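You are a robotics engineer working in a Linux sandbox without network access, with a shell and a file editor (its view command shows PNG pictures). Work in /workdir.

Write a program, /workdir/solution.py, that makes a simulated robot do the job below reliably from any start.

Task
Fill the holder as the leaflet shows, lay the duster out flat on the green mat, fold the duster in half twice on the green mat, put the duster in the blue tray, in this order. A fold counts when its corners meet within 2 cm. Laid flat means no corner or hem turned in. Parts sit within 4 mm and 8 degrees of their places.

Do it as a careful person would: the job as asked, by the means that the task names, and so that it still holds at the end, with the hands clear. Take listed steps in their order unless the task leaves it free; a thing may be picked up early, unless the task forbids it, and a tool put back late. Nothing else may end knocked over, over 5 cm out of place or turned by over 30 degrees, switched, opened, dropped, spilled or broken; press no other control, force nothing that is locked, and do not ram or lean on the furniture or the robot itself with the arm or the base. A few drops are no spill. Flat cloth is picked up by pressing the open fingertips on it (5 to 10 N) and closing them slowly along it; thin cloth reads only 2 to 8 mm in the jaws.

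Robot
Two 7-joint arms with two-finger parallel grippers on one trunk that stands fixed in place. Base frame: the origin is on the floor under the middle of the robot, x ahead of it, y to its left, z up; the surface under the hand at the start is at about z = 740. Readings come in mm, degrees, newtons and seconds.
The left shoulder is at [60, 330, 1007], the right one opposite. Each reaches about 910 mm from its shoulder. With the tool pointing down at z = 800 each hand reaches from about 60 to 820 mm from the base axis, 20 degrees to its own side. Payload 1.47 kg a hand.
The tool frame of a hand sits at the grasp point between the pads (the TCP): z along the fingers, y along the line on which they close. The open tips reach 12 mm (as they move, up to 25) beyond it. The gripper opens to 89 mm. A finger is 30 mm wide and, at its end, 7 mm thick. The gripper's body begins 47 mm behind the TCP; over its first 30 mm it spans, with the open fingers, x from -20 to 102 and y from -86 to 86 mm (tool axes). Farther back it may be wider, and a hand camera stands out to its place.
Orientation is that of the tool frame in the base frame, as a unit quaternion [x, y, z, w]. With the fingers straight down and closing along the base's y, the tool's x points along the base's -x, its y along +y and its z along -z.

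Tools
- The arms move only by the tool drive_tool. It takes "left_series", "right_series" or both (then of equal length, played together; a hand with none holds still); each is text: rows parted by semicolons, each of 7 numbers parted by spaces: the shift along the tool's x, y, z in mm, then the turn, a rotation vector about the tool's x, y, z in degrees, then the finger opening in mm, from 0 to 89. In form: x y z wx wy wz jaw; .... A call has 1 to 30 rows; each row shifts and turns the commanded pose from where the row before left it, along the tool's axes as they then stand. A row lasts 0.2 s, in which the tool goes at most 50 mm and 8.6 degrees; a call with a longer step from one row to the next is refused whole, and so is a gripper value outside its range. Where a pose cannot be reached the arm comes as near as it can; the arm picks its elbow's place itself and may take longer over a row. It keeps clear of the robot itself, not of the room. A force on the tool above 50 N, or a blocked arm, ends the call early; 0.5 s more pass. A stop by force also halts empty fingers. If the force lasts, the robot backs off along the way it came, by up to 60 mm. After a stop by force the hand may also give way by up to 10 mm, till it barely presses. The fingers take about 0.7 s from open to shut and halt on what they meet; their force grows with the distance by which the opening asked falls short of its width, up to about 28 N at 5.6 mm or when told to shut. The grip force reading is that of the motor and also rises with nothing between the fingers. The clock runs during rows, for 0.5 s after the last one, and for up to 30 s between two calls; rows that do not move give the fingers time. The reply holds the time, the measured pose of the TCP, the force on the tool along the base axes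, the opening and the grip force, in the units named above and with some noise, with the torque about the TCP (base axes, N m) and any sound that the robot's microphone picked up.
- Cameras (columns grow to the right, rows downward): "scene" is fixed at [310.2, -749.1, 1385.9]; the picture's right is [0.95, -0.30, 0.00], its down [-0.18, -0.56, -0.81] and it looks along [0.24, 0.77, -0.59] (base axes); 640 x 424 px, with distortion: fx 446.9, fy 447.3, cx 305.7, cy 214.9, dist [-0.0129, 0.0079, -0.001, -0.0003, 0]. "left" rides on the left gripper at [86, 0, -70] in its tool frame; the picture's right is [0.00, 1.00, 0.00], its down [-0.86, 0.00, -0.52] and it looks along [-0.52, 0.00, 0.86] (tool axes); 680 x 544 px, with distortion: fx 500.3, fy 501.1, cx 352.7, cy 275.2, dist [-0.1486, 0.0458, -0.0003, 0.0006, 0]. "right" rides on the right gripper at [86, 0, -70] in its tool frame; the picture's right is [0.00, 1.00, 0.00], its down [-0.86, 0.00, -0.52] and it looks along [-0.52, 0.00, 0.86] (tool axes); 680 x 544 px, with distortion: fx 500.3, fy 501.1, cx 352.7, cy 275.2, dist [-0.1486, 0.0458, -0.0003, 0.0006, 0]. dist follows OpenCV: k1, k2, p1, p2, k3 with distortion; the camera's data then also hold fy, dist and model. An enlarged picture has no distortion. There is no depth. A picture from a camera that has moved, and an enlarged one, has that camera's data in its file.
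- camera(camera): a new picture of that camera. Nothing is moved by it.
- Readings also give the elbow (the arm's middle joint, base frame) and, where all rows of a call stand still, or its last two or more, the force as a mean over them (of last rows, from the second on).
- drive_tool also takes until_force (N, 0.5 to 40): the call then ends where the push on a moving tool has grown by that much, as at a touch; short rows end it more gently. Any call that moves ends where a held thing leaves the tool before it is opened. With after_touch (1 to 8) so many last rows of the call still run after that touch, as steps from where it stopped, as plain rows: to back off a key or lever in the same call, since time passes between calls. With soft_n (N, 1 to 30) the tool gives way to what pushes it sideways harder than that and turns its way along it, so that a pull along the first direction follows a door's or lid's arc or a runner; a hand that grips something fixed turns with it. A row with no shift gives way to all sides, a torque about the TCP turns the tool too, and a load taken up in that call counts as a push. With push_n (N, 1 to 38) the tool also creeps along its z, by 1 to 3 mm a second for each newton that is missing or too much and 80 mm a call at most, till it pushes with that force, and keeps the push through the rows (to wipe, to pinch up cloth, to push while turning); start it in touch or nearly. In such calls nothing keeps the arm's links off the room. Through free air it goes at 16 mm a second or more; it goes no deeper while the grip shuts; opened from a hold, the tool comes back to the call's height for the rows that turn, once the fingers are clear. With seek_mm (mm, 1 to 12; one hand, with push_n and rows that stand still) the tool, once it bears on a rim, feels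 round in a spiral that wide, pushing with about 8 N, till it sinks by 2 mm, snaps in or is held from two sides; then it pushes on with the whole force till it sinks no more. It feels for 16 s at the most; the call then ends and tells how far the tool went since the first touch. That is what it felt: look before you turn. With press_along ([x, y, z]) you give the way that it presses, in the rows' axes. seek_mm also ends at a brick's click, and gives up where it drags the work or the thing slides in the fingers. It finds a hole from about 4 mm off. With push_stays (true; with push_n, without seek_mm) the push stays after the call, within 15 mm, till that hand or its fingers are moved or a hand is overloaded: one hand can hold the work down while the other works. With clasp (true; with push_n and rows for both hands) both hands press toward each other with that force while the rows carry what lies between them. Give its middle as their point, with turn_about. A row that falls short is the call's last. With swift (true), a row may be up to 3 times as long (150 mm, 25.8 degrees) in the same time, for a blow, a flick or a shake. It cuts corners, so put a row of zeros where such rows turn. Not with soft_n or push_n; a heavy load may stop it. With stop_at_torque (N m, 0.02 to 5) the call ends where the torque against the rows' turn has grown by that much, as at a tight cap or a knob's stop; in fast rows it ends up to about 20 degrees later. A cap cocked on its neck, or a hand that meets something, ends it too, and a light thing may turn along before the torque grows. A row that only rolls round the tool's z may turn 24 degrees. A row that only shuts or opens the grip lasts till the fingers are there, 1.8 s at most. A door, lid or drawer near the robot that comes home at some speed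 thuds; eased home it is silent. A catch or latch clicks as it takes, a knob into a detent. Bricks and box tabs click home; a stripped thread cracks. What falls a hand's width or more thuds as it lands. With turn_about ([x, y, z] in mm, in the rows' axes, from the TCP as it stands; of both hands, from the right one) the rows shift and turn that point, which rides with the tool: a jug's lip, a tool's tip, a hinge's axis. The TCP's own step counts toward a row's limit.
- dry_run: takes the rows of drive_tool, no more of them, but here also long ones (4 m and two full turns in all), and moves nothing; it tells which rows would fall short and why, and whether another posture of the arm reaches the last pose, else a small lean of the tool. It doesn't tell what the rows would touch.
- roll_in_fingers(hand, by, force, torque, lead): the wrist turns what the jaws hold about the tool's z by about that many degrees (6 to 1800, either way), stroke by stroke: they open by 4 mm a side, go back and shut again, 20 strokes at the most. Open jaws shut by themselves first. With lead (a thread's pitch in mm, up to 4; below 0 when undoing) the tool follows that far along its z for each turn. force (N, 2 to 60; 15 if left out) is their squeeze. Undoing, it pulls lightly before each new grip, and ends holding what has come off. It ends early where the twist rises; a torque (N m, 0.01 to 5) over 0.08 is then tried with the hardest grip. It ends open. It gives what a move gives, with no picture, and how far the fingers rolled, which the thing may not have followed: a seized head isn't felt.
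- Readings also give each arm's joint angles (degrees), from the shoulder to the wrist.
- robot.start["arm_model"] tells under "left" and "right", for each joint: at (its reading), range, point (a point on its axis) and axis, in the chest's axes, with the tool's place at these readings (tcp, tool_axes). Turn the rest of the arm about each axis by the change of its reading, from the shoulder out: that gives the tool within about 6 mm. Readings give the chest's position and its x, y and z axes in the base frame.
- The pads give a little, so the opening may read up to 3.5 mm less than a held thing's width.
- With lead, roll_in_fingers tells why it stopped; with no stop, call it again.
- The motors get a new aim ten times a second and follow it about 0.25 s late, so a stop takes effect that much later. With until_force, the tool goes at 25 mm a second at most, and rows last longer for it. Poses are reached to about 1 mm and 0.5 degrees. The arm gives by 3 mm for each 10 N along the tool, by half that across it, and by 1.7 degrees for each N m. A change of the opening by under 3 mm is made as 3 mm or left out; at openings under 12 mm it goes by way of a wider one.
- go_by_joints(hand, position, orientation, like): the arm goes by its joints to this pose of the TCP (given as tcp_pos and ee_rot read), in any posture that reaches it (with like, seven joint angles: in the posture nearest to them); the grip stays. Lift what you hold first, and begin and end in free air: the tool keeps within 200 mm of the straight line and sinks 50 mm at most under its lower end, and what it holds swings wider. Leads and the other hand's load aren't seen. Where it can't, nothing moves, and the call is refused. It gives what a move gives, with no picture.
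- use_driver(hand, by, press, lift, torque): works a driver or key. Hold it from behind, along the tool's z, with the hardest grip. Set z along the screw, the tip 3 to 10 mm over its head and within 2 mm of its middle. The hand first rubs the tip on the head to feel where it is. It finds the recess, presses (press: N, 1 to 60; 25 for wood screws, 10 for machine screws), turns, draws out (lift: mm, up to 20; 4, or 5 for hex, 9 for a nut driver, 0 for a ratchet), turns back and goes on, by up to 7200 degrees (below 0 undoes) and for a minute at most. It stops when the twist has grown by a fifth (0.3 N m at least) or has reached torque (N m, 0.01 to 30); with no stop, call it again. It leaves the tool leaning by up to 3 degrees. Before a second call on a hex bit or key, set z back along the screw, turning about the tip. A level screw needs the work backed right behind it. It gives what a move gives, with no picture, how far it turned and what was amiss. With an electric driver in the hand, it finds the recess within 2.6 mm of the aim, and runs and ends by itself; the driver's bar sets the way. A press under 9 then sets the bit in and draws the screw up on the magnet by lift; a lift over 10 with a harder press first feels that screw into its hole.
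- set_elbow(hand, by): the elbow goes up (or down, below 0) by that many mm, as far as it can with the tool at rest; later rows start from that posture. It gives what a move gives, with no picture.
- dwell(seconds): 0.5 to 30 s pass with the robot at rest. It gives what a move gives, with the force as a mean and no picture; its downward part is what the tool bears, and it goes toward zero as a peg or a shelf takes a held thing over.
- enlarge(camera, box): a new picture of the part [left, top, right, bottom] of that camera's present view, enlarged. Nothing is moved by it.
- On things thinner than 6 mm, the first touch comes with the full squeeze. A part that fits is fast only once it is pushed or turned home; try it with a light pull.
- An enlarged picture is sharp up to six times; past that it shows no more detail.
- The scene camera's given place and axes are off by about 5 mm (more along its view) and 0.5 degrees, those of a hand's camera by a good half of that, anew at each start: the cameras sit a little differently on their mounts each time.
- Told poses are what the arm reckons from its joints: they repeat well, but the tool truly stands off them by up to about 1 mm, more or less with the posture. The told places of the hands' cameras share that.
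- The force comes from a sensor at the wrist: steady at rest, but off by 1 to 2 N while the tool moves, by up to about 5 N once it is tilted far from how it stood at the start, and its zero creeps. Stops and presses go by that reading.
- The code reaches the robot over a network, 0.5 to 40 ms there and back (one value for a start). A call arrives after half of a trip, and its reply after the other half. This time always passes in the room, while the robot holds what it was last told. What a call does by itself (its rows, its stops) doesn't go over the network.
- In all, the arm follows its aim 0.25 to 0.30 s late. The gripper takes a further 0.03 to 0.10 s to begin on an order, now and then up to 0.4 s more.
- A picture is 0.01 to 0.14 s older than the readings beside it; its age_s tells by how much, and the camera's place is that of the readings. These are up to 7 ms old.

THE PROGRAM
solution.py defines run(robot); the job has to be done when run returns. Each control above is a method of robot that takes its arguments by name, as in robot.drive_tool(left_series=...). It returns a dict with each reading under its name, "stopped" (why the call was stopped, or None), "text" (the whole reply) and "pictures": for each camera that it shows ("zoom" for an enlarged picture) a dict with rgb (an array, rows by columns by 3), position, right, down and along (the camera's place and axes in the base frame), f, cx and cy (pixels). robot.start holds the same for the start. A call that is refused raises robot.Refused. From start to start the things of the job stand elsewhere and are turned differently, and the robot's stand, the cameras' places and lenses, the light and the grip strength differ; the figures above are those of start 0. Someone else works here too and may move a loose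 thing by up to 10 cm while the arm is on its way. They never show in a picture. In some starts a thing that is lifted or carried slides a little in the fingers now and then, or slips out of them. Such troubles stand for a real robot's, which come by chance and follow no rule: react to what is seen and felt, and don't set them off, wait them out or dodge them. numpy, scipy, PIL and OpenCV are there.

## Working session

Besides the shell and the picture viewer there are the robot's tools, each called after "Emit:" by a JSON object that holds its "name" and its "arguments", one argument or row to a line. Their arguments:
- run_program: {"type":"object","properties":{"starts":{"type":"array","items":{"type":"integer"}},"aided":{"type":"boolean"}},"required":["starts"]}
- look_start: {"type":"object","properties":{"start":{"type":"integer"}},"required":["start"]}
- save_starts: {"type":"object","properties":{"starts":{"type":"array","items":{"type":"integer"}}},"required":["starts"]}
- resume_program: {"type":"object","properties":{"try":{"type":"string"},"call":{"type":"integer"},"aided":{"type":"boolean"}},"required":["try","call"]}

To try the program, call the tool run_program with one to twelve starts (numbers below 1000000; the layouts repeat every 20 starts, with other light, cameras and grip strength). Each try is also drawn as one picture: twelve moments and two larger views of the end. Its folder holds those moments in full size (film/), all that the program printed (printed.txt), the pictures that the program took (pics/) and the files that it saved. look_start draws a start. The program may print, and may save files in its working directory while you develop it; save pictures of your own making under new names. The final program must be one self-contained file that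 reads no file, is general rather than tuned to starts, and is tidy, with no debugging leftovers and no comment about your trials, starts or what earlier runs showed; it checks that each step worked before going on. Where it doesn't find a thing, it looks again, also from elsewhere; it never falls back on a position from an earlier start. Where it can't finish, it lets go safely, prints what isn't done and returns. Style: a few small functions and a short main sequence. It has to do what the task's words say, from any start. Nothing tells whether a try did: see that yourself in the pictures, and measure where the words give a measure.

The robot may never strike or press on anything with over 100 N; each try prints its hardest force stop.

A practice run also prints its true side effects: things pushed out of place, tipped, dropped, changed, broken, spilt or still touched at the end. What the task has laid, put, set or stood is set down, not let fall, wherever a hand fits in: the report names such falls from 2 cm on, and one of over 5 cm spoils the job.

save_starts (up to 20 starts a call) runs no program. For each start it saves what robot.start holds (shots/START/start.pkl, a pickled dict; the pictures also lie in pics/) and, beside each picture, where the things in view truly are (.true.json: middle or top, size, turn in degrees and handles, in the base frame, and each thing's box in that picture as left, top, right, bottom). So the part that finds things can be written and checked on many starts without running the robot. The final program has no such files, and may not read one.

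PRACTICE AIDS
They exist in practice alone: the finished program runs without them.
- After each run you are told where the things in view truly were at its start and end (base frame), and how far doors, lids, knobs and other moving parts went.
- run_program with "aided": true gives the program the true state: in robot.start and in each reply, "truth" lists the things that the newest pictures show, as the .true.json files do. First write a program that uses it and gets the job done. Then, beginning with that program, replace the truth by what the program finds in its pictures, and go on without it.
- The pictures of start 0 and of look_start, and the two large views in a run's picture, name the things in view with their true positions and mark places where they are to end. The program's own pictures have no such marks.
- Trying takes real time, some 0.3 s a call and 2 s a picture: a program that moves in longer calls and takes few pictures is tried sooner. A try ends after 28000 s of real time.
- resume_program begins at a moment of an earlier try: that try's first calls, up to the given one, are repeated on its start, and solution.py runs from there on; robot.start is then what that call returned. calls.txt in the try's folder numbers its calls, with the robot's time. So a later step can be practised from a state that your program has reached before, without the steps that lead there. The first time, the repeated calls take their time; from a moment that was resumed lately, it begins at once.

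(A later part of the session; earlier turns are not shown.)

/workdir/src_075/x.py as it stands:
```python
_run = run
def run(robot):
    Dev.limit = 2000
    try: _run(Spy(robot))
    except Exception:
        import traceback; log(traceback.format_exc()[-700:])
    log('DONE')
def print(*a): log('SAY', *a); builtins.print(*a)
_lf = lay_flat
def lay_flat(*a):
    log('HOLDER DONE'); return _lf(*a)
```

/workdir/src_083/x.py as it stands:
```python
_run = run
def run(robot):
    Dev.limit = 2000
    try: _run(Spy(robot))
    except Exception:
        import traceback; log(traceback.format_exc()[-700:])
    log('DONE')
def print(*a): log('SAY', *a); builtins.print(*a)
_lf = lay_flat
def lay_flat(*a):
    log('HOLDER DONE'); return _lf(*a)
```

```bash
cd /workdir && cat src/5_*.py
```

```text
# ---------------------------------------------------------------- seeing the duster

DUSTER = 275
CLOTH_Z = 746.0
Corner = namedtuple("Corner", "tip inward angle sides")
Cloth = namedtuple("Cloth", "outline centre area corners frame whole")


def outline_corners(outline):
    """The pointed and the widest places of a closed outline that runs anticlockwise in steps of 1 mm."""
    before, after = np.roll(outline, 22, axis=0) - outline, np.roll(outline, -22, axis=0) - outline
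    angles = (bearing(before) - bearing(after)) % 360
    places = list(np.flatnonzero((angles < 128) & (angles == ndimage.minimum_filter1d(angles, 41, mode="wrap"))))
    breadth = outline @ np.cross(longest_chord(outline), UP)
    places += [k for k in (np.argmin(breadth), np.argmax(breadth))
               if length(outline[places] - outline[k]).min(initial=99) > 40]
    corners = []
    for k in places:
        runs = [outline[(k + way * np.arange(4, 400)) % len(outline)] - outline[k] for way in (1, -1)]
        sides = [run[max((n for n in range(20, len(run), 6)
                          if np.abs(np.cross(run[:n], unit(run[n]))[:, 2]).max() < 3 + n / 30), default=15)] for run in runs]
        inward = bearing(runs[0][30]) + (bearing(runs[1][30]) - bearing(runs[0][30])) % 360 / 2
        corners.append(Corner(outline[k], inward, angles[k], np.array(sides)))
    return corners


def longest_chord(outline):
    chords = (outline[::5] - outline[::5, None]).reshape(-1, 3)
    return chords[np.argmax(length(chords))]


def frame_of(outline):
    """Where the four edges of a roughly rectangular outline meet: far left, near left, near right, far right."""
    box = cv2.boxPoints(cv2.minAreaRect(outline[:, :2].astype(np.float32)))
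    frame = np.c_[box, outline[:4, 2]]
    frame = frame[np.argsort(bearing(frame - frame.mean(axis=0)))]
    frame = np.roll(frame, -np.argmin(unit(edges_of(frame))[:, 0]), axis=0)
    for _ in range(3):
        normals = np.cross(unit(edges_of(frame)), UP)[:, :2]
        for k, corner in enumerate(frame):
            distances = length(outline - corner)
            nearby = outline[distances < distances.min() + 55, :2]
            both = normals[[k - 1, k]]
            corner[:2] = np.linalg.lstsq(both, (nearby @ both.T).max(axis=0), rcond=None)[0]
    return frame


def edges_of(frame):
    return np.roll(frame, -1, axis=0) - frame


def see_cloth(picture, table):
    """The duster's outline on the table as one picture shows it, or None."""
    points = grid(picture.on_level(picture.eye + picture.axes[2], CLOTH_Z), 450, 1)
    pixels = picture.pixels(points)
    shown = picture.clear.copy()
    holder = [corners_of(table.holder._replace(size=np.add(HOLDER_SIZE, 6))) - depth * UP for depth in (0, 28)]
    solids = [np.vstack(holder)] + [np.vstack([table.hole(part) + ring(UP, 12) * (part.radius + 6) + level * UP
                                               for level in (0, part.height - 12)]) for part in PARTS]
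    for solid in solids:
        cv2.fillConvexPoly(shown, cv2.convexHull(picture.pixels(solid).astype(np.int32)), 0)
    mask = ndimage.binary_opening(sample(picture.colours["yellow"] * shown, pixels) > 0.5)
    contours, _ = cv2.findContours(mask.T.astype(np.uint8), cv2.RETR_EXTERNAL, cv2.CHAIN_APPROX_NONE)
    contour = max(contours, key=cv2.contourArea, default=None)
    if contour is None or cv2.contourArea(contour) < 2500:
        return None
    cells = tuple(contour[::1 if cv2.contourArea(contour, True) > 0 else -1, 0].T)
    hidden = ndimage.binary_dilation(sample(picture.clear, pixels) < 0.5, iterations=3, border_value=1)[cells]
    rim = ndimage.gaussian_filter1d(points[cells], 1.2, axis=0, mode="wrap")
    along = np.r_[0, np.cumsum(length(np.diff(rim, axis=0)))]
    outline = np.stack([np.interp(np.arange(along[-1]), along, column) for column in rim.T], axis=1)
    corners = [corner for corner in outline_corners(outline)
               if length(rim[hidden] - corner.tip).min(initial=99) > 12 and corner.tip[0] > table.near_edge() + 6]
    moments = cv2.moments(contour)
    centre = points[0, 0] + [moments["m10"] / moments["m00"], moments["m01"] / moments["m00"], 0]
    return Cloth(outline, centre, moments["m00"], corners, frame_of(outline), hidden.sum() < 10)


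def look_at_cloth(arms, table):
    """Look down on the whole duster, from as many places as it takes."""
    arms.untwist()
    if table.duster is None:
        table.duster = np.median([*table.heap, table.mat.centre], axis=0)
    elsewhere = iter(table.mat.centre + [x, y, 0] for x, y in product((0, -150, 200), (0, 280, -280)))
    for height in (470,) + (560,) * 8:
        aim = table.duster
        hand = "left" if aim[1] > 0 else "right"
        eye = at_height(aim, TABLE_Z + height) - [0.12 * height, 0, 0]
        arms.travel_alone(hand, view_pose(hand, eye), jaw=OPEN, settle=1)
        cloth = see_cloth(arms.look(hand), table)
        table.duster = cloth.centre if cloth else next(elsewhere)
        if cloth and (cloth.whole or height > 500 and length(aim - cloth.centre) < 15):
            return cloth
    raise Unfinished("the duster was not found")


def exact_frame(arms, table, cloth):
    """The duster's frame, seen from over its left and its right end with the camera turned about, so that errors cancel."""
    hand, frames = "left" if cloth.centre[1] > 0 else "right", {}
    for side in (SIDE[hand], -SIDE[hand]):
        eye = at_height(cloth.centre, TABLE_Z + 450) + [0, 70 * side, 0]
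        arms.travel_alone(hand, view_pose(hand, eye, -90 * side), jaw=OPEN, settle=1)
        frames[side] = (see_cloth(arms.look(hand), table) or cloth).frame
    frame = (frames[1] + frames[-1]) / 2
    frame[:, 1] = [*frames[1][:2, 1], *frames[-1][2:, 1]]
    return frame


def dents(cloth):
    """How much is missing from the outline at each corner of its frame."""
    return length(cloth.outline - cloth.frame[:, None]).min(axis=1)


def openness(cloth):
    """The share of the duster that shows from above."""
    return cloth.area / DUSTER ** 2


def hem_spots(cloth):
    """The four corners of the frame and the middles of its four edges."""
    return np.vstack([cloth.frame, cloth.frame + edges_of(cloth.frame) / 2])


def shear(cloth, edges):
    """The angle by which two opposite edges are off square to the line between their middles."""
    across, along = np.subtract(*edges_of(cloth.frame)[edges]), np.subtract(*hem_spots(cloth)[4:][edges])
    return (bearing(across) - bearing(along)) % 180 - 90


def flaws(cloth):
    """How much of a spread duster seems to be turned in at each of its hem spots."""
    middles, edges = hem_spots(cloth)[4:], edges_of(cloth.frame)
    hems = cloth.outline[np.argmin(length(cloth.outline - middles[:, None]), axis=1)]
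    short = DUSTER - length(edges)
    narrow = DUSTER - length(hems - np.roll(hems, 2, axis=0))
    hollow = ((middles - hems) * np.cross(unit(edges), UP)).sum(axis=1)
    return np.r_[np.max([dents(cloth), short - 8, np.roll(short, 1) - 8], axis=0), np.maximum(narrow - 8, hollow - 4)]


def misfit(cloth, size, corners=slice(None)):
    """By how much the outline is farther from a full rectangle of a size than corners that meet would leave it."""
    over = np.sort(length(edges_of(cloth.frame))) - np.repeat(size, 2)
    missing = 100 * (0.86 - cloth.area / np.prod(size))
    return max(over.max() - 12, -over.min() - 14, dents(cloth)[corners].max() - 12.5, missing)


def lies_alike(before, after):
    """Whether the duster has kept its shape."""
    sides = [np.sort(length(edges_of(cloth.frame))) for cloth in (before, after)]
    return np.abs(sides[1] - sides[0]).max() < 12 and dents(after).max() < dents(before).max() + 5


# ---------------------------------------------------------------- handling the duster

BITE, AJAR, LIGHT, NUDGE = 36, 16, 7, 30
PRESS = 6.5
LEANS = [(lean, 0) for lean in (0, -12, 12, -24, 24, -36, 36)]
TILTS = sorted(product((0, -15, 15, -35, 35), repeat=2), key=lambda tilt: np.hypot(*tilt))

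# A pinch starts at a pose with the fingers a bite apart, and drifts by a shift while they close.
Pinch = namedtuple("Pinch", "cost pose bite drift press", defaults=(0 * UP, PRESS))


def fingertips(pose):
    return pose[:3] + tool_axes(pose)[:, 2] * tip_reach(0)


def tip_pose(place, *angles):
    """The pose with the shut fingertips over a place and their lowest corner at its height."""
    return pose_with([0, 0, tip_reach(0)], place + UP * (np.abs(tool_axes(angles)[2, :2]) @ [15, 7]), *angles)


def easy_pose(hand, place, yaw, obstacles, tilts=TILTS, jaw=BITE):
    """The cost and the pose of the most upright way to bring the fingertips to a place and shut them there."""
    best = (np.inf, None)
    for tilt in tilts:
        pose = tip_pose(place, yaw, *tilt)
        cost = 0.7 * np.hypot(*tilt) + strain(hand, pose)
        if cost < best[0]:
            best = cheapest([best, (cost + max(crowding(pose, width, obstacles) for width in {0, jaw / 2, jaw}), pose)])
    return best


def walled(obstacles, place, partner):
    """The obstacles and a wall that keeps a hand at a place clear of the other hand at its own."""
    toward = unit(partner - place)
    wall = grid(np.zeros(3), 160, 16).reshape(-1, 3) @ [np.cross(toward, UP), UP, toward]
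    return np.vstack([obstacles, wall + (place + partner) / 2 - 10 * toward + 170 * UP])


def turn_cost(hand, poses):
    """A cost for a hand that would have to turn the long way round between poses."""
    yaws = [easy_yaw(hand, pose) + wrap(pose[3] - easy_yaw(hand, pose)) for pose in poses]
    return 200 * (np.abs(np.diff(yaws)) > 180).sum()


def holding(arms, hands):
    """Those of the hands that have cloth between their fingers."""
    return [hand for hand in hands if arms.jaws[hand] == 0 and arms.opening(hand) > 0.9]


def span(arms):
    return fingertips(arms.pose("left")) - fingertips(arms.pose("right"))


def parted(poses, by):
    """The poses of the hands, a distance farther apart."""
    middle = np.mean([fingertips(pose) for pose in poses.values()], axis=0)
    return {hand: shifted(pose, unit(at_height(fingertips(pose) - middle, 0)) * by / 2) for hand, pose in poses.items()}


def poses_of(arms, hands, rise=0):
    return {hand: shifted(arms.pose(hand), rise * UP) for hand in hands}


def way_out(hand, pose):
    """The poses over a pose and beside that, through which a hand comes and goes while the other one is near."""
    high = shifted(pose, max(0, 900 - pose[2]) * UP)
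    return [high, shifted(high, [min(0, 560 - high[0]), 110 * SIDE[hand], 0])]


def approach(arms, pinches, above):
    """Bring the hands over their pinches; tell whether they got there."""
    overs = {hand: shifted(pinch.pose, above * UP) for hand, pinch in pinches.items()}
    arms.jaws.update({hand: pinch.bite for hand, pinch in pinches.items()})
    if len(overs) == 1:
        return arms.travel_alone(*overs.popitem(), height=900)
    ways = {hand: way_out(hand, pose) for hand, pose in overs.items()}
    if (hands_meet({hand: np.linspace(way[1], way[0], 6) for hand, way in ways.items()}, arms.jaws)
            or not arms.travel({hand: way[1] for hand, way in ways.items()}, 900)):
        return False
    arrived = arms.move({hand: [way[0], overs[hand]] for hand, way in ways.items()})
    if not arrived:
        arms.move(ways)
    return arrived


def slide_fingers(arms, drifts, jaw=0, **options):
    """Bring the fingers slowly to an opening with their tips at one height, while each hand drifts by its shift."""
    count = int(max(abs(arms.opening(hand) - jaw) for hand in drifts) / 4.4) or 1
    rows = {}
    for hand, drift in drifts.items():
        widths = np.linspace(arms.opening(hand), jaw, count + 1)
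        x, y, z = drift @ tool_axes(arms.pose(hand)) / count
        rows[hand] = [[x, y, z + tip_reach(a) - tip_reach(b), 0, 0, 0, b] for a, b in zip(widths, widths[1:])]
        rows[hand].append([0] * 6 + [jaw])
        arms.jaws[hand] = jaw
    arms.drive(rows, **options)


def rub_fingers(arms, pinches, jaw=0):
    """Slide the fingers while they press on the cloth."""
    press = min(pinch.press for pinch in pinches.values())
    arms.drive({hand: [[0] * 6 + [arms.jaws[hand]]] * 4 for hand in pinches}, push_n=press)
    slide_fingers(arms, {hand: pinch.drift for hand, pinch in pinches.items()}, jaw, push_n=press)


def touch_down(arms, pinches):
    arms.move({hand: [shifted(pinch.pose, 14 * UP), shifted(pinch.pose, -22 * UP)]
               for hand, pinch in pinches.items()}, speed=25, until_force=3)


def pinch_once(arms, pinches, wider=0):
    arms.jaws.update({hand: pinch.bite + wider for hand, pinch in pinches.items()})
    touch_down(arms, pinches)
    rub_fingers(arms, pinches)
    arms.shift(pinches, 18 * UP, speed=60)


def pinch_up(arms, pinches):
    """Pinch the cloth, with a wider bite for a hand that misses; tell whether every hand holds some."""
    for wider in (0, 12):
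        empty = {hand: pinch for hand, pinch in pinches.items() if not holding(arms, [hand])}
        if empty:
            pinch_once(arms, empty, wider)
    return len(holding(arms, pinches)) == len(pinches)


def withdraw(arms, hands):
    arms.move({hand: way_out(hand, arms.pose(hand)) for hand in hands}, speed=180)


def release(arms, hands, onward=0 * UP):
    """Open the fingers, brush what they held over by a shift, and withdraw."""
    arms.grip(hands, 26, steps=2)
    arms.shift(hands, onward + 6 * UP, speed=80)
    withdraw(arms, hands)


def take_cloth(arms, pinches):
    """Pinch the cloth with every hand, or else leave it as it lay; tell whether it is held."""
    held = pinch_up(arms, pinches)
    if not held:
        release(arms, pinches)
    return held


# ---------------------------------------------------------------- laying the duster flat

def plan_place(table, width=DUSTER):
    """The cost and the middle of a free place for the duster, as much on the mat as can be."""
    size = (DUSTER, width)
    cover = box_points([(-side / 2, side / 2) for side in (*size, 0)], 15)
    shifts = grid(np.zeros(3), 90, 5).reshape(-1, 3)
    places = table.mat.centre + shifts
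    holder, tray = (outside(flat, places[:, None] + cover).min(axis=1) for flat in (table.holder, table.tray))
    off_mat = np.maximum(np.abs(shifts[:, :2]) - np.subtract(MAT_SIZE, size) / 2 + 8, 0)
    cost = (0.2 * length(shifts) + off_mat.sum(axis=1) + 4 * np.maximum(off_mat[:, 0] - 12, 0)
            + 0.5 * np.maximum(65 - holder, 0) + 6 * np.maximum(14 - holder, 0)
            + 0.5 * np.maximum(40 + (DUSTER - width) / 3 - tray, 0) + 4 * np.maximum(16 - tray, 0))
    return cost.min(), at_height(places[np.argmin(cost)], CLOTH_Z)


def laying_place(table, width=DUSTER):
    return plan_place(table, width)[1]


def plan_nudge(table, name, quarter):
    """What the duster's place would cost with the tray or the holder pushed a little by one side, and how to push."""
    flat, after = getattr(table, name), copy(table)
    way = heading(flat.yaw + 90 * quarter)
    setattr(after, name, flat._replace(centre=flat.centre + NUDGE * way))
< truncated lines 323-474 >
...table.trailed = laying_place(table), way * heading(0)
    swing_abreast(arms, np.array([min(table.duster[0], 460), table.duster[1], CLOTH_Z + DUSTER + 15]), turn)
    if len(holding(arms, SIDE)) == 2:
        arms.move(parted(poses_of(arms, SIDE), 1.35 * DUSTER - length(span(arms))), speed=10, until_force=2)
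        arms.move(parted(poses_of(arms, SIDE), -5))
    if len(holding(arms, SIDE)) == 2:
        arms.move(plan_landing(table, {hand: arms.pose(hand)[3] for hand in SIDE}, way, length(span(arms))), speed=120)
    if not salvage(arms, table):
        release(arms, SIDE, 20 * table.trailed)
    return True


def realness(table, cloth, corner):
    """How likely a pointed place is one of the duster's own corners; those that trailed last hung lowest, and are."""
    behind = (cloth.outline @ table.trailed).min() - corner.tip @ table.trailed
    shape = np.interp(corner.angle, (70, 85, 100, 115), (0.85, 0.7, 0.6, 0.25))
    return max(shape, length(table.trailed) * ramp(behind, -110, -40) * ramp(corner.angle, 180, 110))


def promise(table, cloth, a, b):
    """How likely two pointed places are neighbouring corners of the duster."""
    apart = length(a.tip - b.tip)
    hem = max((a.sides @ unit(b.tip - a.tip)).max(), (b.sides @ unit(a.tip - b.tip)).max())
    beyond = (cloth.outline - a.tip) @ np.cross(unit(b.tip - a.tip), UP)
    diagonal = ramp(apart / length(longest_chord(cloth.outline)), 0.88, 0.96)
    return (realness(table, cloth, a) * realness(table, cloth, b) * (1 - 0.85 * diagonal)
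            * np.interp(apart / DUSTER, (0.4, 0.5, 0.9, 1.06, 1.15), (0, 0.45, 1, 1, 0))
            * (1 - 0.15 * unit(a.tip + b.tip - 2 * cloth.centre)[0] * (openness(cloth) > 0.75))
            * (0.6 + 0.4 * min(hem / apart, 1)) * (1 - 0.7 * ramp(min(beyond.max(), -beyond.min()), 15, 50)))


def open_out(arms, table, cloth, chance, doubled):
    """One go at opening the duster, by two likely corners or else by one.

    If it has lain doubled for some goes, it is pinched lightly and farther in, to take its upper layer alone.
    """
    pairs = [(promise(table, cloth, *pair) * chance.uniform(0.8, 1), pair) for pair in combinations(cloth.corners, 2)]
    pairs = [pair for score, pair in sorted(pairs, key=lambda choice: -choice[0]) if score > 0.1]
    corners = sorted(cloth.corners, key=lambda corner: -realness(table, cloth, corner) * chance.uniform(0.7, 1)
                     * length(corner.tip - cloth.centre))
    if not (doubled < 4 and any(spread(arms, table, cloth, pair, doubled > 1) for pair in pairs)
            or any(drag_out(arms, table, corner) for corner in corners)):
        raise Unfinished("the duster lies where no hand can take it")


def plan_wipe(table, cloth, hand, spot, reach):
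    """The cost, the hand, its first and last pose and the other hand's pose for a wipe out to a spot on the hem."""
    obstacles, outward, helper = table.obstacles(), unit(spot - cloth.centre), other(hand)
    start, options = spot - reach * outward, []
    pin = cloth.centre + [-55 * outward[0], SIDE[helper] * (110 - 70 * abs(outward[1])), 0]
    for beyond, turn in product((2, -10), range(45, 360, 90)):
        cost, last = easy_pose(hand, spot + beyond * outward, bearing(outward) + turn, obstacles, jaw=AJAR)
        first = shifted(last, -(reach + beyond) * outward)
        cost += 200 * (min(clearance(pose, AJAR, obstacles) for pose in np.linspace(first, last, 3)) < 4)
        options.append((cost + 3 * (2 - beyond) + turn_cost(hand, [first, last])
                        + crowding(first, AJAR, pin + np.outer(range(0, 300, 20), UP)), first, last))
    cost, first, last = cheapest(options)
    crowd = np.vstack([obstacles] + [gripper_points(shifted(first, gap * unit(pin - start)), AJAR) for gap in (0, 25)])
    pinning, hold = cheapest(easy_pose(helper, pin, yaw * SIDE[helper], crowd, jaw=AJAR) for yaw in (90, 180, 270))
    gap = min(arm_gap(hand, start, pin), arm_gap(helper, pin, start))
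    return cost + pinning + 2 * max(0, 170 - gap), hand, first, last, hold


def wipe(arms, table, cloth, spot, flaw):
    """Hold the duster down with one hand, and skim outward over it with the other to turn a flap back out.

    A finger on which the hem has caught backs out of it.
    """
    reach = min(2 * flaw + 45, length(spot - cloth.centre) - 50)
    cost, hand, first, last, hold = cheapest(plan_wipe(table, cloth, hand, spot, reach) for hand in SIDE)
    if cost < 200 and approach(arms, {hand: Pinch(0, first, AJAR), other(hand): Pinch(0, hold, AJAR)}, 12):
        arms.move({hand: first, other(hand): shifted(hold, -8 * UP)}, speed=25, until_force=3)
        arms.press_down(other(hand), 10, 3, push_stays=True)
        before = arms.force(hand)
        arms.move({hand: [first, last]}, speed=60)
        if length((arms.force(hand) - before)[:2]) > 1.5:
            arms.shift([hand], 25 * unit((first - last)[:3]) + 6 * UP, speed=60)
        else:
            arms.press_down(hand, 6, 3)
        arms.shift(SIDE, 100 * UP)
        withdraw(arms, SIDE)


def lies_clear(table, cloth):
    """Whether the duster lies on the mat, as far as there is room, and not on the tray."""
    room = outside(table.mat, corners_of(Flat(laying_place(table), 0, (DUSTER, DUSTER)))).max()
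    off_mat = np.quantile(outside(table.mat, cloth.outline), 0.9)
    return off_mat < max(room, 0) + 12 and outside(table.tray, cloth.outline).min() > -4


def smooth(arms, table, allowed):
    """Wipe out what is turned in round an open duster; give how it then lies."""
    wiped = np.zeros(8, bool)
    while True:
        cloth = look_at_cloth(arms, table)
        flaw = flaws(cloth) * ~wiped
        if openness(cloth) < 0.84 or flaw.max() <= allowed or not lies_clear(table, cloth):
            return cloth
        wipe(arms, table, cloth, hem_spots(cloth)[np.argmax(flaw)], flaw.max())
        wiped[np.argmax(flaw)] = True


def lay_flat(arms, table, chance):
    """Spread the duster on the mat till it lies with no corner or hem turned in; give how it lies, or None."""
    doubled = 0
    for count in range(15):
        if count % 3 == 0:
            fill_holder(arms, table)
            make_room(arms, table)
        allowed = 8 + 3 * ramp(count, 5, 12)
        cloth = smooth(arms, table, allowed)
        square = openness(cloth) > 0.9 and abs(shear(cloth, [0, 2])) < allowed - 4.7
        if square and flaws(cloth).max() <= allowed and lies_clear(table, cloth):
            return cloth
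        doubled = (doubled % 4 + 1) * (0.42 < openness(cloth) < 0.56)
        open_out(arms, table, cloth, chance, doubled)
    return None


# ---------------------------------------------------------------- folding the duster and putting it away

# A fold is gripped an inset from the middles of two edges, with the fingers closing along these edges.
# Its outline has to fit by a margin for the corners that lie hidden under the others.
Fold = namedtuple("Fold", "edges insets bite thickness size margin")
FOLDS = (Fold([0, 2], [16, 16], 38, 3, (DUSTER / 2, DUSTER), 0), Fold([1, 3], [20, 16], 46, 9, (DUSTER / 2, DUSTER / 2), 2.5))


def plan_fold(table, ends, skew, how, goal):
    """The cost, the grasps at both ends of a line, the turn that brings them abreast, and their tip as they drag."""
    obstacles, plans = table.obstacles(), [(np.inf, {}, 0, 0)]
    brink, line = np.array([table.near_edge() - 45, goal[1], 830]), bearing(ends[0] - ends[1])
    for first, flip, counterflip in product(SIDE, (0, 180), (0, 180)):
        turn = wrap(90 * SIDE[first] - line)
        for lean in range(0, 40, 3) if abs(turn) < 125 else ():
            grasps = {first: tip_pose(ends[0], line + skew + flip, lean if flip else -lean, 0),
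                      other(first): tip_pose(ends[1], line + skew + counterflip, -lean if counterflip else lean, 0)}
            if clearance(grasps["left"], how.bite, gripper_points(grasps["right"], how.bite)) < 15:
                continue
            for tip in (0, 15, 30):
                stages = [grasps] + [carried(grasps, place, turn, by) for place, by in ((brink, tip), (goal, tip), (goal, 0))]
                cost = sum(max(strain(hand, stage[hand]) + crowding(stage[hand], how.bite, obstacles) for stage in stages)
                           + turn_cost(hand, [stage[hand] for stage in stages]) for hand in SIDE)
                plans.append((cost + lean + 0.7 * (30 - tip), grasps, turn, tip))
    return cheapest(plans)


def tip_over(arms, hands, onward):
    """Open the leading finger, so that the pinched ridge lies down onward, and withdraw."""
    rows = {}
    for hand in hands:
        step = onward * (32 - arms.opening(hand)) / 8 @ tool_axes(arms.pose(hand))
        rows[hand] = [[*step, 0, 0, 0, width] for width in np.linspace(arms.opening(hand), 32, 5)[1:]]
    arms.drive(rows)
    arms.shift(hands, onward * 6 + 8 * UP, speed=50, jaw=32)
    withdraw(arms, hands)


def nip_lightly(arms, hand):
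    """Close the fingers lightly on a ridge, and firmly only if its top stays wedged between them."""
    arms.grip([hand], LIGHT)
    if arms.opening(hand) > LIGHT + 0.4:
        arms.grip([hand], 0)


def raise_ridge(arms, table, hems, crease):
    """Push up a ridge across the middle of a halved duster, near enough to the fold for both layers to follow."""
    place, obstacles, bite = crease + 50 * unit(hems - crease), table.obstacles(), 70
    cost, pose, hand = cheapest((*easy_pose(hand, place, bearing(crease - hems) + flip, obstacles, LEANS, bite), hand)
                                for hand, flip in product(SIDE, (0, 180)))
    pinches = {hand: Pinch(cost, pose, bite)}
    if cost < 120 and approach(arms, pinches, 30):
        touch_down(arms, pinches)
        rub_fingers(arms, pinches, 16)
        arms.shift([hand], 6 * UP, speed=80)
        nip_lightly(arms, hand)
        arms.grip([hand], 24)
        arms.shift([hand], 45 * UP, speed=80)


def take_ridge(arms, pinches):
    """Take the ridge firmly at the fold and lightly at the hems, or else leave it; tell whether it is held.

    A hard squeeze at the hems would drive the inner layer out of the outer one.
    """
    hems, crease = pinches
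    touch_down(arms, pinches)
    arms.drive({hand: [[0] * 6 + [arms.jaws[hand]]] * 4 for hand in pinches}, push_n=4)
    arms.shift(pinches, 6 * UP)
    arms.grip([crease], 14, steps=3)
    arms.grip([crease], 0)
    arms.grip([hems], 14, steps=3)
    nip_lightly(arms, hems)
    held = arms.move(parted(poses_of(arms, SIDE, 18), -3), speed=60) and bool(holding(arms, [crease]))
    if not held:
        release(arms, pinches)
    return held


def fold(arms, table, cloth, how):
    """Lift the duster by both ends of its middle line, and lay it down halved, with the fold at the far side.

    It hangs in front of the table first and is dragged in over the edge, so that no corner gets tucked under.
    The hands lean forward as they drag, since a sharp bend would draw the lower layers farther than the upper ones.
    """
    cloth = cloth._replace(frame=exact_frame(arms, table, cloth))
    ends, hanging = hem_spots(cloth)[4:][how.edges], (DUSTER - how.bite) / 2
    line = ends[0] - ends[1]
    place = np.array([table.mat.centre[0] - 78, laying_place(table, length(line))[1], CLOTH_Z])
    goal = place + [hanging - DUSTER / 4, 0, how.thickness]
    skew = np.clip(shear(cloth, how.edges), -3, 3)
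    cost, grasps, turn, tip = plan_fold(table, ends + np.outer(np.multiply(how.insets, [-1, 1]), unit(line)), skew, how, goal)
    pinches = {hand: Pinch(cost, pose, how.bite) for hand, pose in grasps.items()}
    if how is FOLDS[1]:
        raise_ridge(arms, table, *ends)
    if cost < 230 and approach(arms, pinches, 45) and (take_ridge if how is FOLDS[1] else take_cloth)(arms, pinches):
        table.duster, brink = place, goal[0] - table.near_edge()
        way = [carried(poses_of(arms, SIDE), goal + [-back, 0, up], turn, tip * (up > 0))
               for back, up in ((brink + 45, hanging - 40), (brink, hanging - 40), (40, 25), (-3, 2), (0, 0))]
        swing_abreast(arms, goal + [-brink - 45, 0, hanging + 35], turn, tip)
        if not arms.state["stopped"]:
            arms.move({hand: [poses[hand] for poses in way] for hand in SIDE}, speed=90)
        if arms.state["stopped"]:
            arms.grip(SIDE, 0)
        table.crossing = fingertips(arms.pose(list(grasps)[1]))
        if not salvage(arms, table):
            tip_over(arms, SIDE, heading(0))


def plan_tow(table, cloth, hand, flip):
    """The cost, the hand, its grasp on the corner where the folds cross, the path into the tray and the way that it ends.

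    A towed duster swings out to the side of its thick fold, so the hand aims a little to the other side.
    """
    obstacles, corner = table.obstacles(), cloth.frame[np.argmin(length(cloth.frame - table.crossing))]
    outward, journey = unit(corner - cloth.centre), at_height(table.tray.centre - cloth.centre, 0)
    grasp, place = tip_pose(corner - 13 * outward, bearing(outward) + flip, 0, 0), corner - 34 * outward + 28 * UP
    onward, turn, goal, path = outward, 0, at_height(place + journey, table.tray.centre[2]), []
    if outside(table.tray, cloth.centre) > -30:
        onward = max(heading(table.tray.yaw + np.arange(45, 360, 90)), key=lambda way: way @ (journey + 150 * outward))
        goal = table.tray.centre + 66 * onward + 8 * unit(journey) + 11 * outward[1] * np.cross(UP, onward)
        turn = wrap(bearing(onward) - bearing(outward))
        for share in (0.33, 0.66, 0.9):
            place = place + abs(turn) / 4.5 * heading(bearing(outward) + (share - 0.16) * turn)
            path.append(tip_pose(place, grasp[3] + share * turn, 0, 0))
        path += [tip_pose(goal + 33 * UP - back * onward, grasp[3] + turn, 0, 0) for back in (200, 130)]
    path += [tip_pose(goal + up * UP, grasp[3] + turn, 0, 0) for up in (8, 3)]
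    cost = max(strain(hand, pose) + crowding(pose, BITE, obstacles[obstacles[:, 2] > HOLDER_Z - 4]) for pose in path)
    cost += strain(hand, grasp) + crowding(grasp, 42, obstacles) + turn_cost(hand, [grasp, *path])
    return cost, hand, Pinch(cost, grasp, 42, -21 * outward), path, onward


def put_away(arms, table, cloth):
    """Take the folded duster by the corner where all its layers join, and tow it into the tray."""
    if not look_at_tray(arms, table):
        raise Unfinished("the blue tray was not found")
    cost, hand, nip, path, onward = cheapest(plan_tow(table, cloth, *how) for how in product(SIDE, (-90, 90)))
    if cost < 150 and approach(arms, {hand: nip}, 30):
        arms.shift([other(hand)], [0, -SIDE[hand] * np.clip(-SIDE[hand] * path[-1][1] - 130, 0, 200), 0])
        pinch_once(arms, {hand: nip})
        if holding(arms, [hand]):
            arms.move({hand: path}, speed=70)
            table.crossing = fingertips(arms.pose(hand))
            table.duster = table.crossing - 60 * onward
        tip_over(arms, [hand], onward)
        look_at_tray(arms, table)
```

```bash
cd /workdir && cat src/6_*.py src/p.py src/x.py; cat build.sh
```

```text
# ---------------------------------------------------------------- the job

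STEPS = ["fill the holder", "lay the duster flat", "fold it once", "fold it twice", "put it in the tray"]
PATIENCE = 2400  # seconds on the robot's clock, after which the duster is not begun again


def slack(arms):
    """The margin for doubt about a fold is given up bit by bit as the time for doing it again runs out."""
    return 6 * ramp(arms.state["clock"] / PATIENCE, 0.5, 1)


def fold_checked(arms, table, cloth, how):
    """Fold the duster, again if it was not picked up; give how it lies, or None if its corners do not meet."""
    for _ in range(3):
        before = cloth
        fold(arms, table, cloth, how)
        cloth = look_at_cloth(arms, table)
        if not lies_alike(before, cloth):
            break
    return cloth if misfit(cloth, how.size) + how.margin < slack(arms) and lies_clear(table, cloth) else None


def put_away_checked(arms, table, cloth):
    """Bring the duster into the tray, again if it fell short; tell whether it lies there still folded."""
    for overhang in (2, 6, 8, 10):
        put_away(arms, table, cloth)
        cloth = look_at_cloth(arms, table)
        loose = np.argmax(length(cloth.frame - table.crossing))
        if misfit(cloth, FOLDS[1].size, [loose]) > slack(arms):
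            break
        if outside(table.tray, cloth.outline).max() < overhang:
            return True
    return False


def attempt(arms, table, chance, done):
    """Go through the steps in their order, noting each that has worked, till one has not."""
    fill_holder(arms, table)
    done[:] = STEPS[:1]
    cloth = lay_flat(arms, table, chance)
    for how in FOLDS:
        if cloth:
            done.append(STEPS[len(done)])
            cloth = fold_checked(arms, table, cloth, how)
    if cloth:
        done.append(STEPS[len(done)])
        if put_away_checked(arms, table, cloth):
            done[:] = STEPS if holder_is_full(arms, table) else []


def stand_clear(arms):
    """Set down whatever is still held, and take the hands out of the way."""
    hands = [hand for hand in SIDE if arms.jaws[hand] <= LIGHT and arms.opening(hand) > 0.9]
    if hands:
        arms.shift(hands, (TABLE_Z - arms.pose(hands[0])[2]) * UP, speed=25, until_force=3)
        arms.grip(hands, arms.opening(hands[0]) + 20)
    arms.travel({hand: arms.rest_pose(hand) for hand in SIDE})


def run(robot):
    arms, table, chance, done, troubles = Arms(robot), Table(), np.random.default_rng(0), [], []
    while done != STEPS and arms.state["clock"] < PATIENCE and len(troubles) < 3:
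        try:
            attempt(arms, table, chance, done)
        except (Unfinished, robot.Refused) as trouble:
            troubles.append(trouble)
        with suppress(robot.Refused):
            stand_clear(arms)
    reason = troubles[-1] if len(troubles) == 3 else "out of time"
    print("All done." if done == STEPS else f"Not done ({reason}): {', '.join(STEPS[len(done):])}.")
def run(robot):
    try:
        arms, table = resumed(robot); Dev.inner = np.array([1, 0, 0, 1], bool)
        cloth = see(arms, table)
        if RESUME == 1: cloth = fold_checked(arms, table, cloth, FOLDS[0])
        fold(arms, table, cloth, FOLDS[1]); cloth = see(arms, table); stack(cloth)
        if TOW:
            put_away(arms, table, cloth); cloth = see(arms, table); log('SAY', 'pinch in', int(outside(table.tray, cloth.outline).max()), (cloth.centre - table.tray.centre)[:2].astype(int)); stack(cloth)
    except Exception:
        import traceback; log(traceback.format_exc()[-500:])
    log('DONE')
RESUME, TOW = 1, True
_run = run
def run(robot):
    Dev.limit = 7800
    try: _run(Spy(robot))
    except Exception:
        import traceback; log(traceback.format_exc()[-700:])
    log('DONE')
def print(*a): log('SAY', *a); builtins.print(*a)
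_lf = lay_flat
def lay_flat(*a):
    log('HOLDER DONE'); return _lf(*a)
#!/bin/bash
cd /workdir; cat src/[1-9]_*.py src/dev.py src/${1:-x}.py > solution.py && python3 -c "import solution" && date
```

```bash
cd /workdir && sed -n 315,480p src/5_cloth.py
```

```text
    return plan_place(table, width)[1]


def plan_nudge(table, name, quarter):
    """What the duster's place would cost with the tray or the holder pushed a little by one side, and how to push."""
    flat, after = getattr(table, name), copy(table)
    way = heading(flat.yaw + 90 * quarter)
    setattr(after, name, flat._replace(centre=flat.centre + NUDGE * way))
    bounds = Flat(table.mat.centre + [20, 0, 0], 0, (420, 780))
    if outside(bounds, corners_of(getattr(after, name))).max() > 0:
        return np.inf, name, way, None, None
    place = at_height(flat.centre - way * (flat.size[quarter % 2] / 2 + 28), TABLE_Z + 10)
    obstacles, jaw = table.obstacles(), min(70, flat.size[1 - quarter % 2] - 22)
    obstacles[obstacles[:, 2] > HOLDER_Z + 5] -= 15 * way
    cost, pose, hand = cheapest((*easy_pose(hand, place, bearing(way) + flip, obstacles, LEANS[:3], jaw), hand)
                                for hand, flip in product(SIDE, (0, 180)))
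    return plan_place(after)[0] + max(0, cost - 60), name, way, hand, Pinch(cost, pose, jaw)


def make_room(arms, table):
    """Where the tray or the holder leaves too little of the mat for the duster, slide it aside by a little."""
    look_at_tray(arms, table)
    before, _ = plan_place(table)
    if before > 60 and not table.nudged:
        after, name, way, hand, push = cheapest(plan_nudge(table, *how) for how in product(("tray", "holder"), range(4)))
        if after < before - 25 and approach(arms, {hand: push}, 40):
            if arms.move({hand: push.pose}, speed=25, until_force=4):
                arms.shift([hand], (NUDGE + 13) * way, speed=20, until_force=12)
            arms.shift([hand], -15 * way, speed=60)
            withdraw(arms, [hand])
            table.nudged = True
            look_at_tray(arms, table)
            fill_holder(arms, table)


def corner_pinches(hand, corner, point, line, obstacles):
    """The ways to pinch a corner at a point, into a pleat that runs about along a line."""
    for flip, turn in product((0, 180), (0, -25, 25, -50, 50)):
        cost, pose = easy_pose(hand, point, line + flip + turn, obstacles, LEANS)
        across = tool_axes(pose)[:, 1]
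        yield Pinch(cost + abs(turn) / 2, pose, BITE, 0.45 * BITE * across * (across @ heading(corner.inward)))


def trail_path(table, hand, pose):
    """The cost and the poses of a way to lift the duster with one hand and trail it across the mat."""
    obstacles, place, side = table.obstacles(), laying_place(table), SIDE[hand]
    way = [at_height(fingertips(pose), 940)]
    way += [place + [x, 50 + side * y, z] for x, y, z in ((-20, -170, 360), (-35, 150, 35), (-35, 175, 10))]
    costs, path = zip(*(easy_pose(hand, point, side * 90, obstacles) for point in way))
    return max(costs), [shifted(pose, max(0, 900 - pose[2]) * UP), *path]


def trail_across(arms, table, hand):
    arms.move({hand: trail_path(table, hand, arms.pose(hand))[1]}, speed=140)
    release(arms, [hand], 20 * heading(SIDE[hand] * 90))
    table.duster, table.trailed = laying_place(table), heading(SIDE[hand] * 90)


def drag_out(arms, table, corner):
    """Lift the duster by one corner and trail it across the mat; tell whether that was tried."""
    obstacles, inward = table.obstacles(), heading(corner.inward)
    _, hand, pinch = cheapest((pinch.cost + depth - 15 * SIDE[hand], hand, pinch) for hand, depth in product(SIDE, (12, 30, 50))
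                              for pinch in corner_pinches(hand, corner, corner.tip + depth * inward, corner.inward, obstacles))
    if pinch.cost > 100 or not approach(arms, {hand: pinch}, 45):
        return False
    if take_cloth(arms, {hand: pinch}):
        trail_across(arms, table, hand)
    return True


def salvage(arms, table):
    """If the duster hangs from a hand where it should lie, trail it onto the mat; tell whether it did."""
    for hand in holding(arms, SIDE):
        if fingertips(arms.pose(hand))[2] > CLOTH_Z + 40:
            release(arms, [other(hand)])
            arms.travel({other(hand): arms.rest_pose(other(hand))})
            trail_across(arms, table, hand)
            return True
    return False


def abreast(table, yaws, middle, width, jaw=BITE):
    """The cost and the poses of the hands side by side, with their fingertips a width apart."""
    obstacles = table.obstacles()
    places = {hand: middle + [0, side * width / 2, 0] for hand, side in SIDE.items()}
    plans = {hand: easy_pose(hand, place, yaws[hand], walled(obstacles, place, places[other(hand)]), jaw=jaw)
             for hand, place in places.items()}
    return sum(plan[0] for plan in plans.values()), {hand: plan[1] for hand, plan in plans.items()}


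def arm_gap(hand, place, partner):
    """How near the arm that reaches for a place passes by the other hand."""
    return length(np.linspace(shoulder(hand), place, 30)[:-6, :2] - partner[:2]).min()


def plan_spread(table, cloth, pair, deep):
    """The cost, the pinches, the turn that brings the hands abreast and the way to trail, for a left and a right corner.

    An open duster is trailed so that it turns over: what the pinches have bent under then lies on top.
    """
    line = unit(pair[0].tip - pair[1].tip)
    points = {hand: corner.tip + (34 if deep and corner.angle > 68 else 8) * heading(corner.inward) - 9 * side * line
              for (hand, side), corner in zip(SIDE.items(), pair)}
    turn = wrap(90 - bearing(points["left"] - points["right"]))
    way = np.sign((cloth.centre - pair[0].tip) @ np.cross(line, UP)) if openness(cloth) > 0.62 else 1
    if abs(turn) > 100:
        return np.inf, None, turn, way
    obstacles, place = table.obstacles(), laying_place(table)
    cost, pinches = abs(turn) / 4 + 25 * (way < 0), {}
    for (hand, side), corner in zip(SIDE.items(), pair):
        options, crowd = [], walled(obstacles, points[hand], points[other(hand)])
        for pinch in corner_pinches(hand, corner, points[hand], bearing(line), crowd):
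            landing = place + np.array([way, side, 0]) * (DUSTER / 2 - 20)
            putting, end = easy_pose(hand, landing, pinch.pose[3] + turn, obstacles)
            options.append((pinch.cost + min(putting, 60) + strain(hand, end) + turn_cost(hand, [pinch.pose, end]), pinch))
        least, pinches[hand] = cheapest(options)
        cost += least + 2 * max(0, 170 - arm_gap(hand, points[hand], points[other(hand)])) + 200 * (pinches[hand].cost > 110)
    return cost, pinches, turn, way


def carried(poses, middle, turn, tip=0):
    """The poses of both hands, turned and tipped forward as one, with the middle of their fingertips at a place."""
    start = np.mean([fingertips(pose) for pose in poses.values()], axis=0)
    rotation = Rotation.from_euler("zy", [turn, tip], degrees=True).as_matrix()
    return {hand: pose_of(middle + rotation @ (pose[:3] - start), rotation @ tool_axes(pose)) for hand, pose in poses.items()}


def swing_abreast(arms, middle, turn, tip=0):
    """Lift both hands and carry them to a place, turning them as one."""
    lifted = poses_of(arms, SIDE, 130)
    start = np.mean([fingertips(pose) for pose in lifted.values()], axis=0)
    way = [carried(lifted, start + share * (middle - start), share * turn, share * tip) for share in np.linspace(0, 1, 7)]
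    arms.move({hand: [poses[hand] for poses in way] for hand in SIDE}, speed=140, settle=1)


def plan_landing(table, yaws, way, width):
    """The paths on which the hands, a width apart, trail the hanging duster onto its place."""
    excess = max(0, width - DUSTER + 20)
    place, obstacles, plans = laying_place(table) + [0, excess / 2, 0], table.obstacles(), [(np.inf, None, 0)]
    for back, aside in product((0, 12, 25, 50, 90, 140), (0, -15, 15, -40, 40, -80, 80)):
        cost = 3 * back + 1.5 * abs(aside)
        if cost < cheapest(plans)[0]:
            putting, ends = abreast(table, yaws, place + [way * (DUSTER / 2 - 0.4 * excess - back), aside, 4], width, 26)
            gap = min(clearance(shifted(end, [way * ahead, 0, up]), 26, obstacles[obstacles[:, 2] > HOLDER_Z + 5])
                      for end in ends.values() for ahead, up in ((-60, 22), (-20, 0), (20, 6), (20, 50)))
            plans.append((cost + putting + 100 * max(0, 3 - gap), ends, aside))
    _, ends, aside = cheapest(plans)
    starts = abreast(table, yaws, place + [-way * (DUSTER / 2 + 35), aside, DUSTER + 5], width, 0)[1]
    return {hand: [starts[hand], shifted(starts[hand], [way * 25, 0, -45]),
                   shifted(ends[hand], [-way * 60, 0, 22]), shifted(ends[hand], [-way * 20, 0, 0])] for hand in SIDE}


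def spread(arms, table, cloth, pair, deep):
    """Lift the duster by two places, straighten it between them and trail it onto the mat; tell whether that was tried."""
    cost, pinches, turn, way = cheapest(plan_spread(table, cloth, order, deep) for order in (pair, pair[::-1]))
    if cost > 260 or not approach(arms, pinches, 45):
        return False
    if not take_cloth(arms, {hand: pinch._replace(press=2.5) if deep else pinch for hand, pinch in pinches.items()}):
        return True
    table.duster, table.trailed = laying_place(table), way * heading(0)
    swing_abreast(arms, np.array([min(table.duster[0], 460), table.duster[1], CLOTH_Z + DUSTER + 15]), turn)
    if len(holding(arms, SIDE)) == 2:
        arms.move(parted(poses_of(arms, SIDE), 1.35 * DUSTER - length(span(arms))), speed=10, until_force=2)
        arms.move(parted(poses_of(arms, SIDE), -5))
    if len(holding(arms, SIDE)) == 2:
        arms.move(plan_landing(table, {hand: arms.pose(hand)[3] for hand in SIDE}, way, length(span(arms))), speed=120)
```

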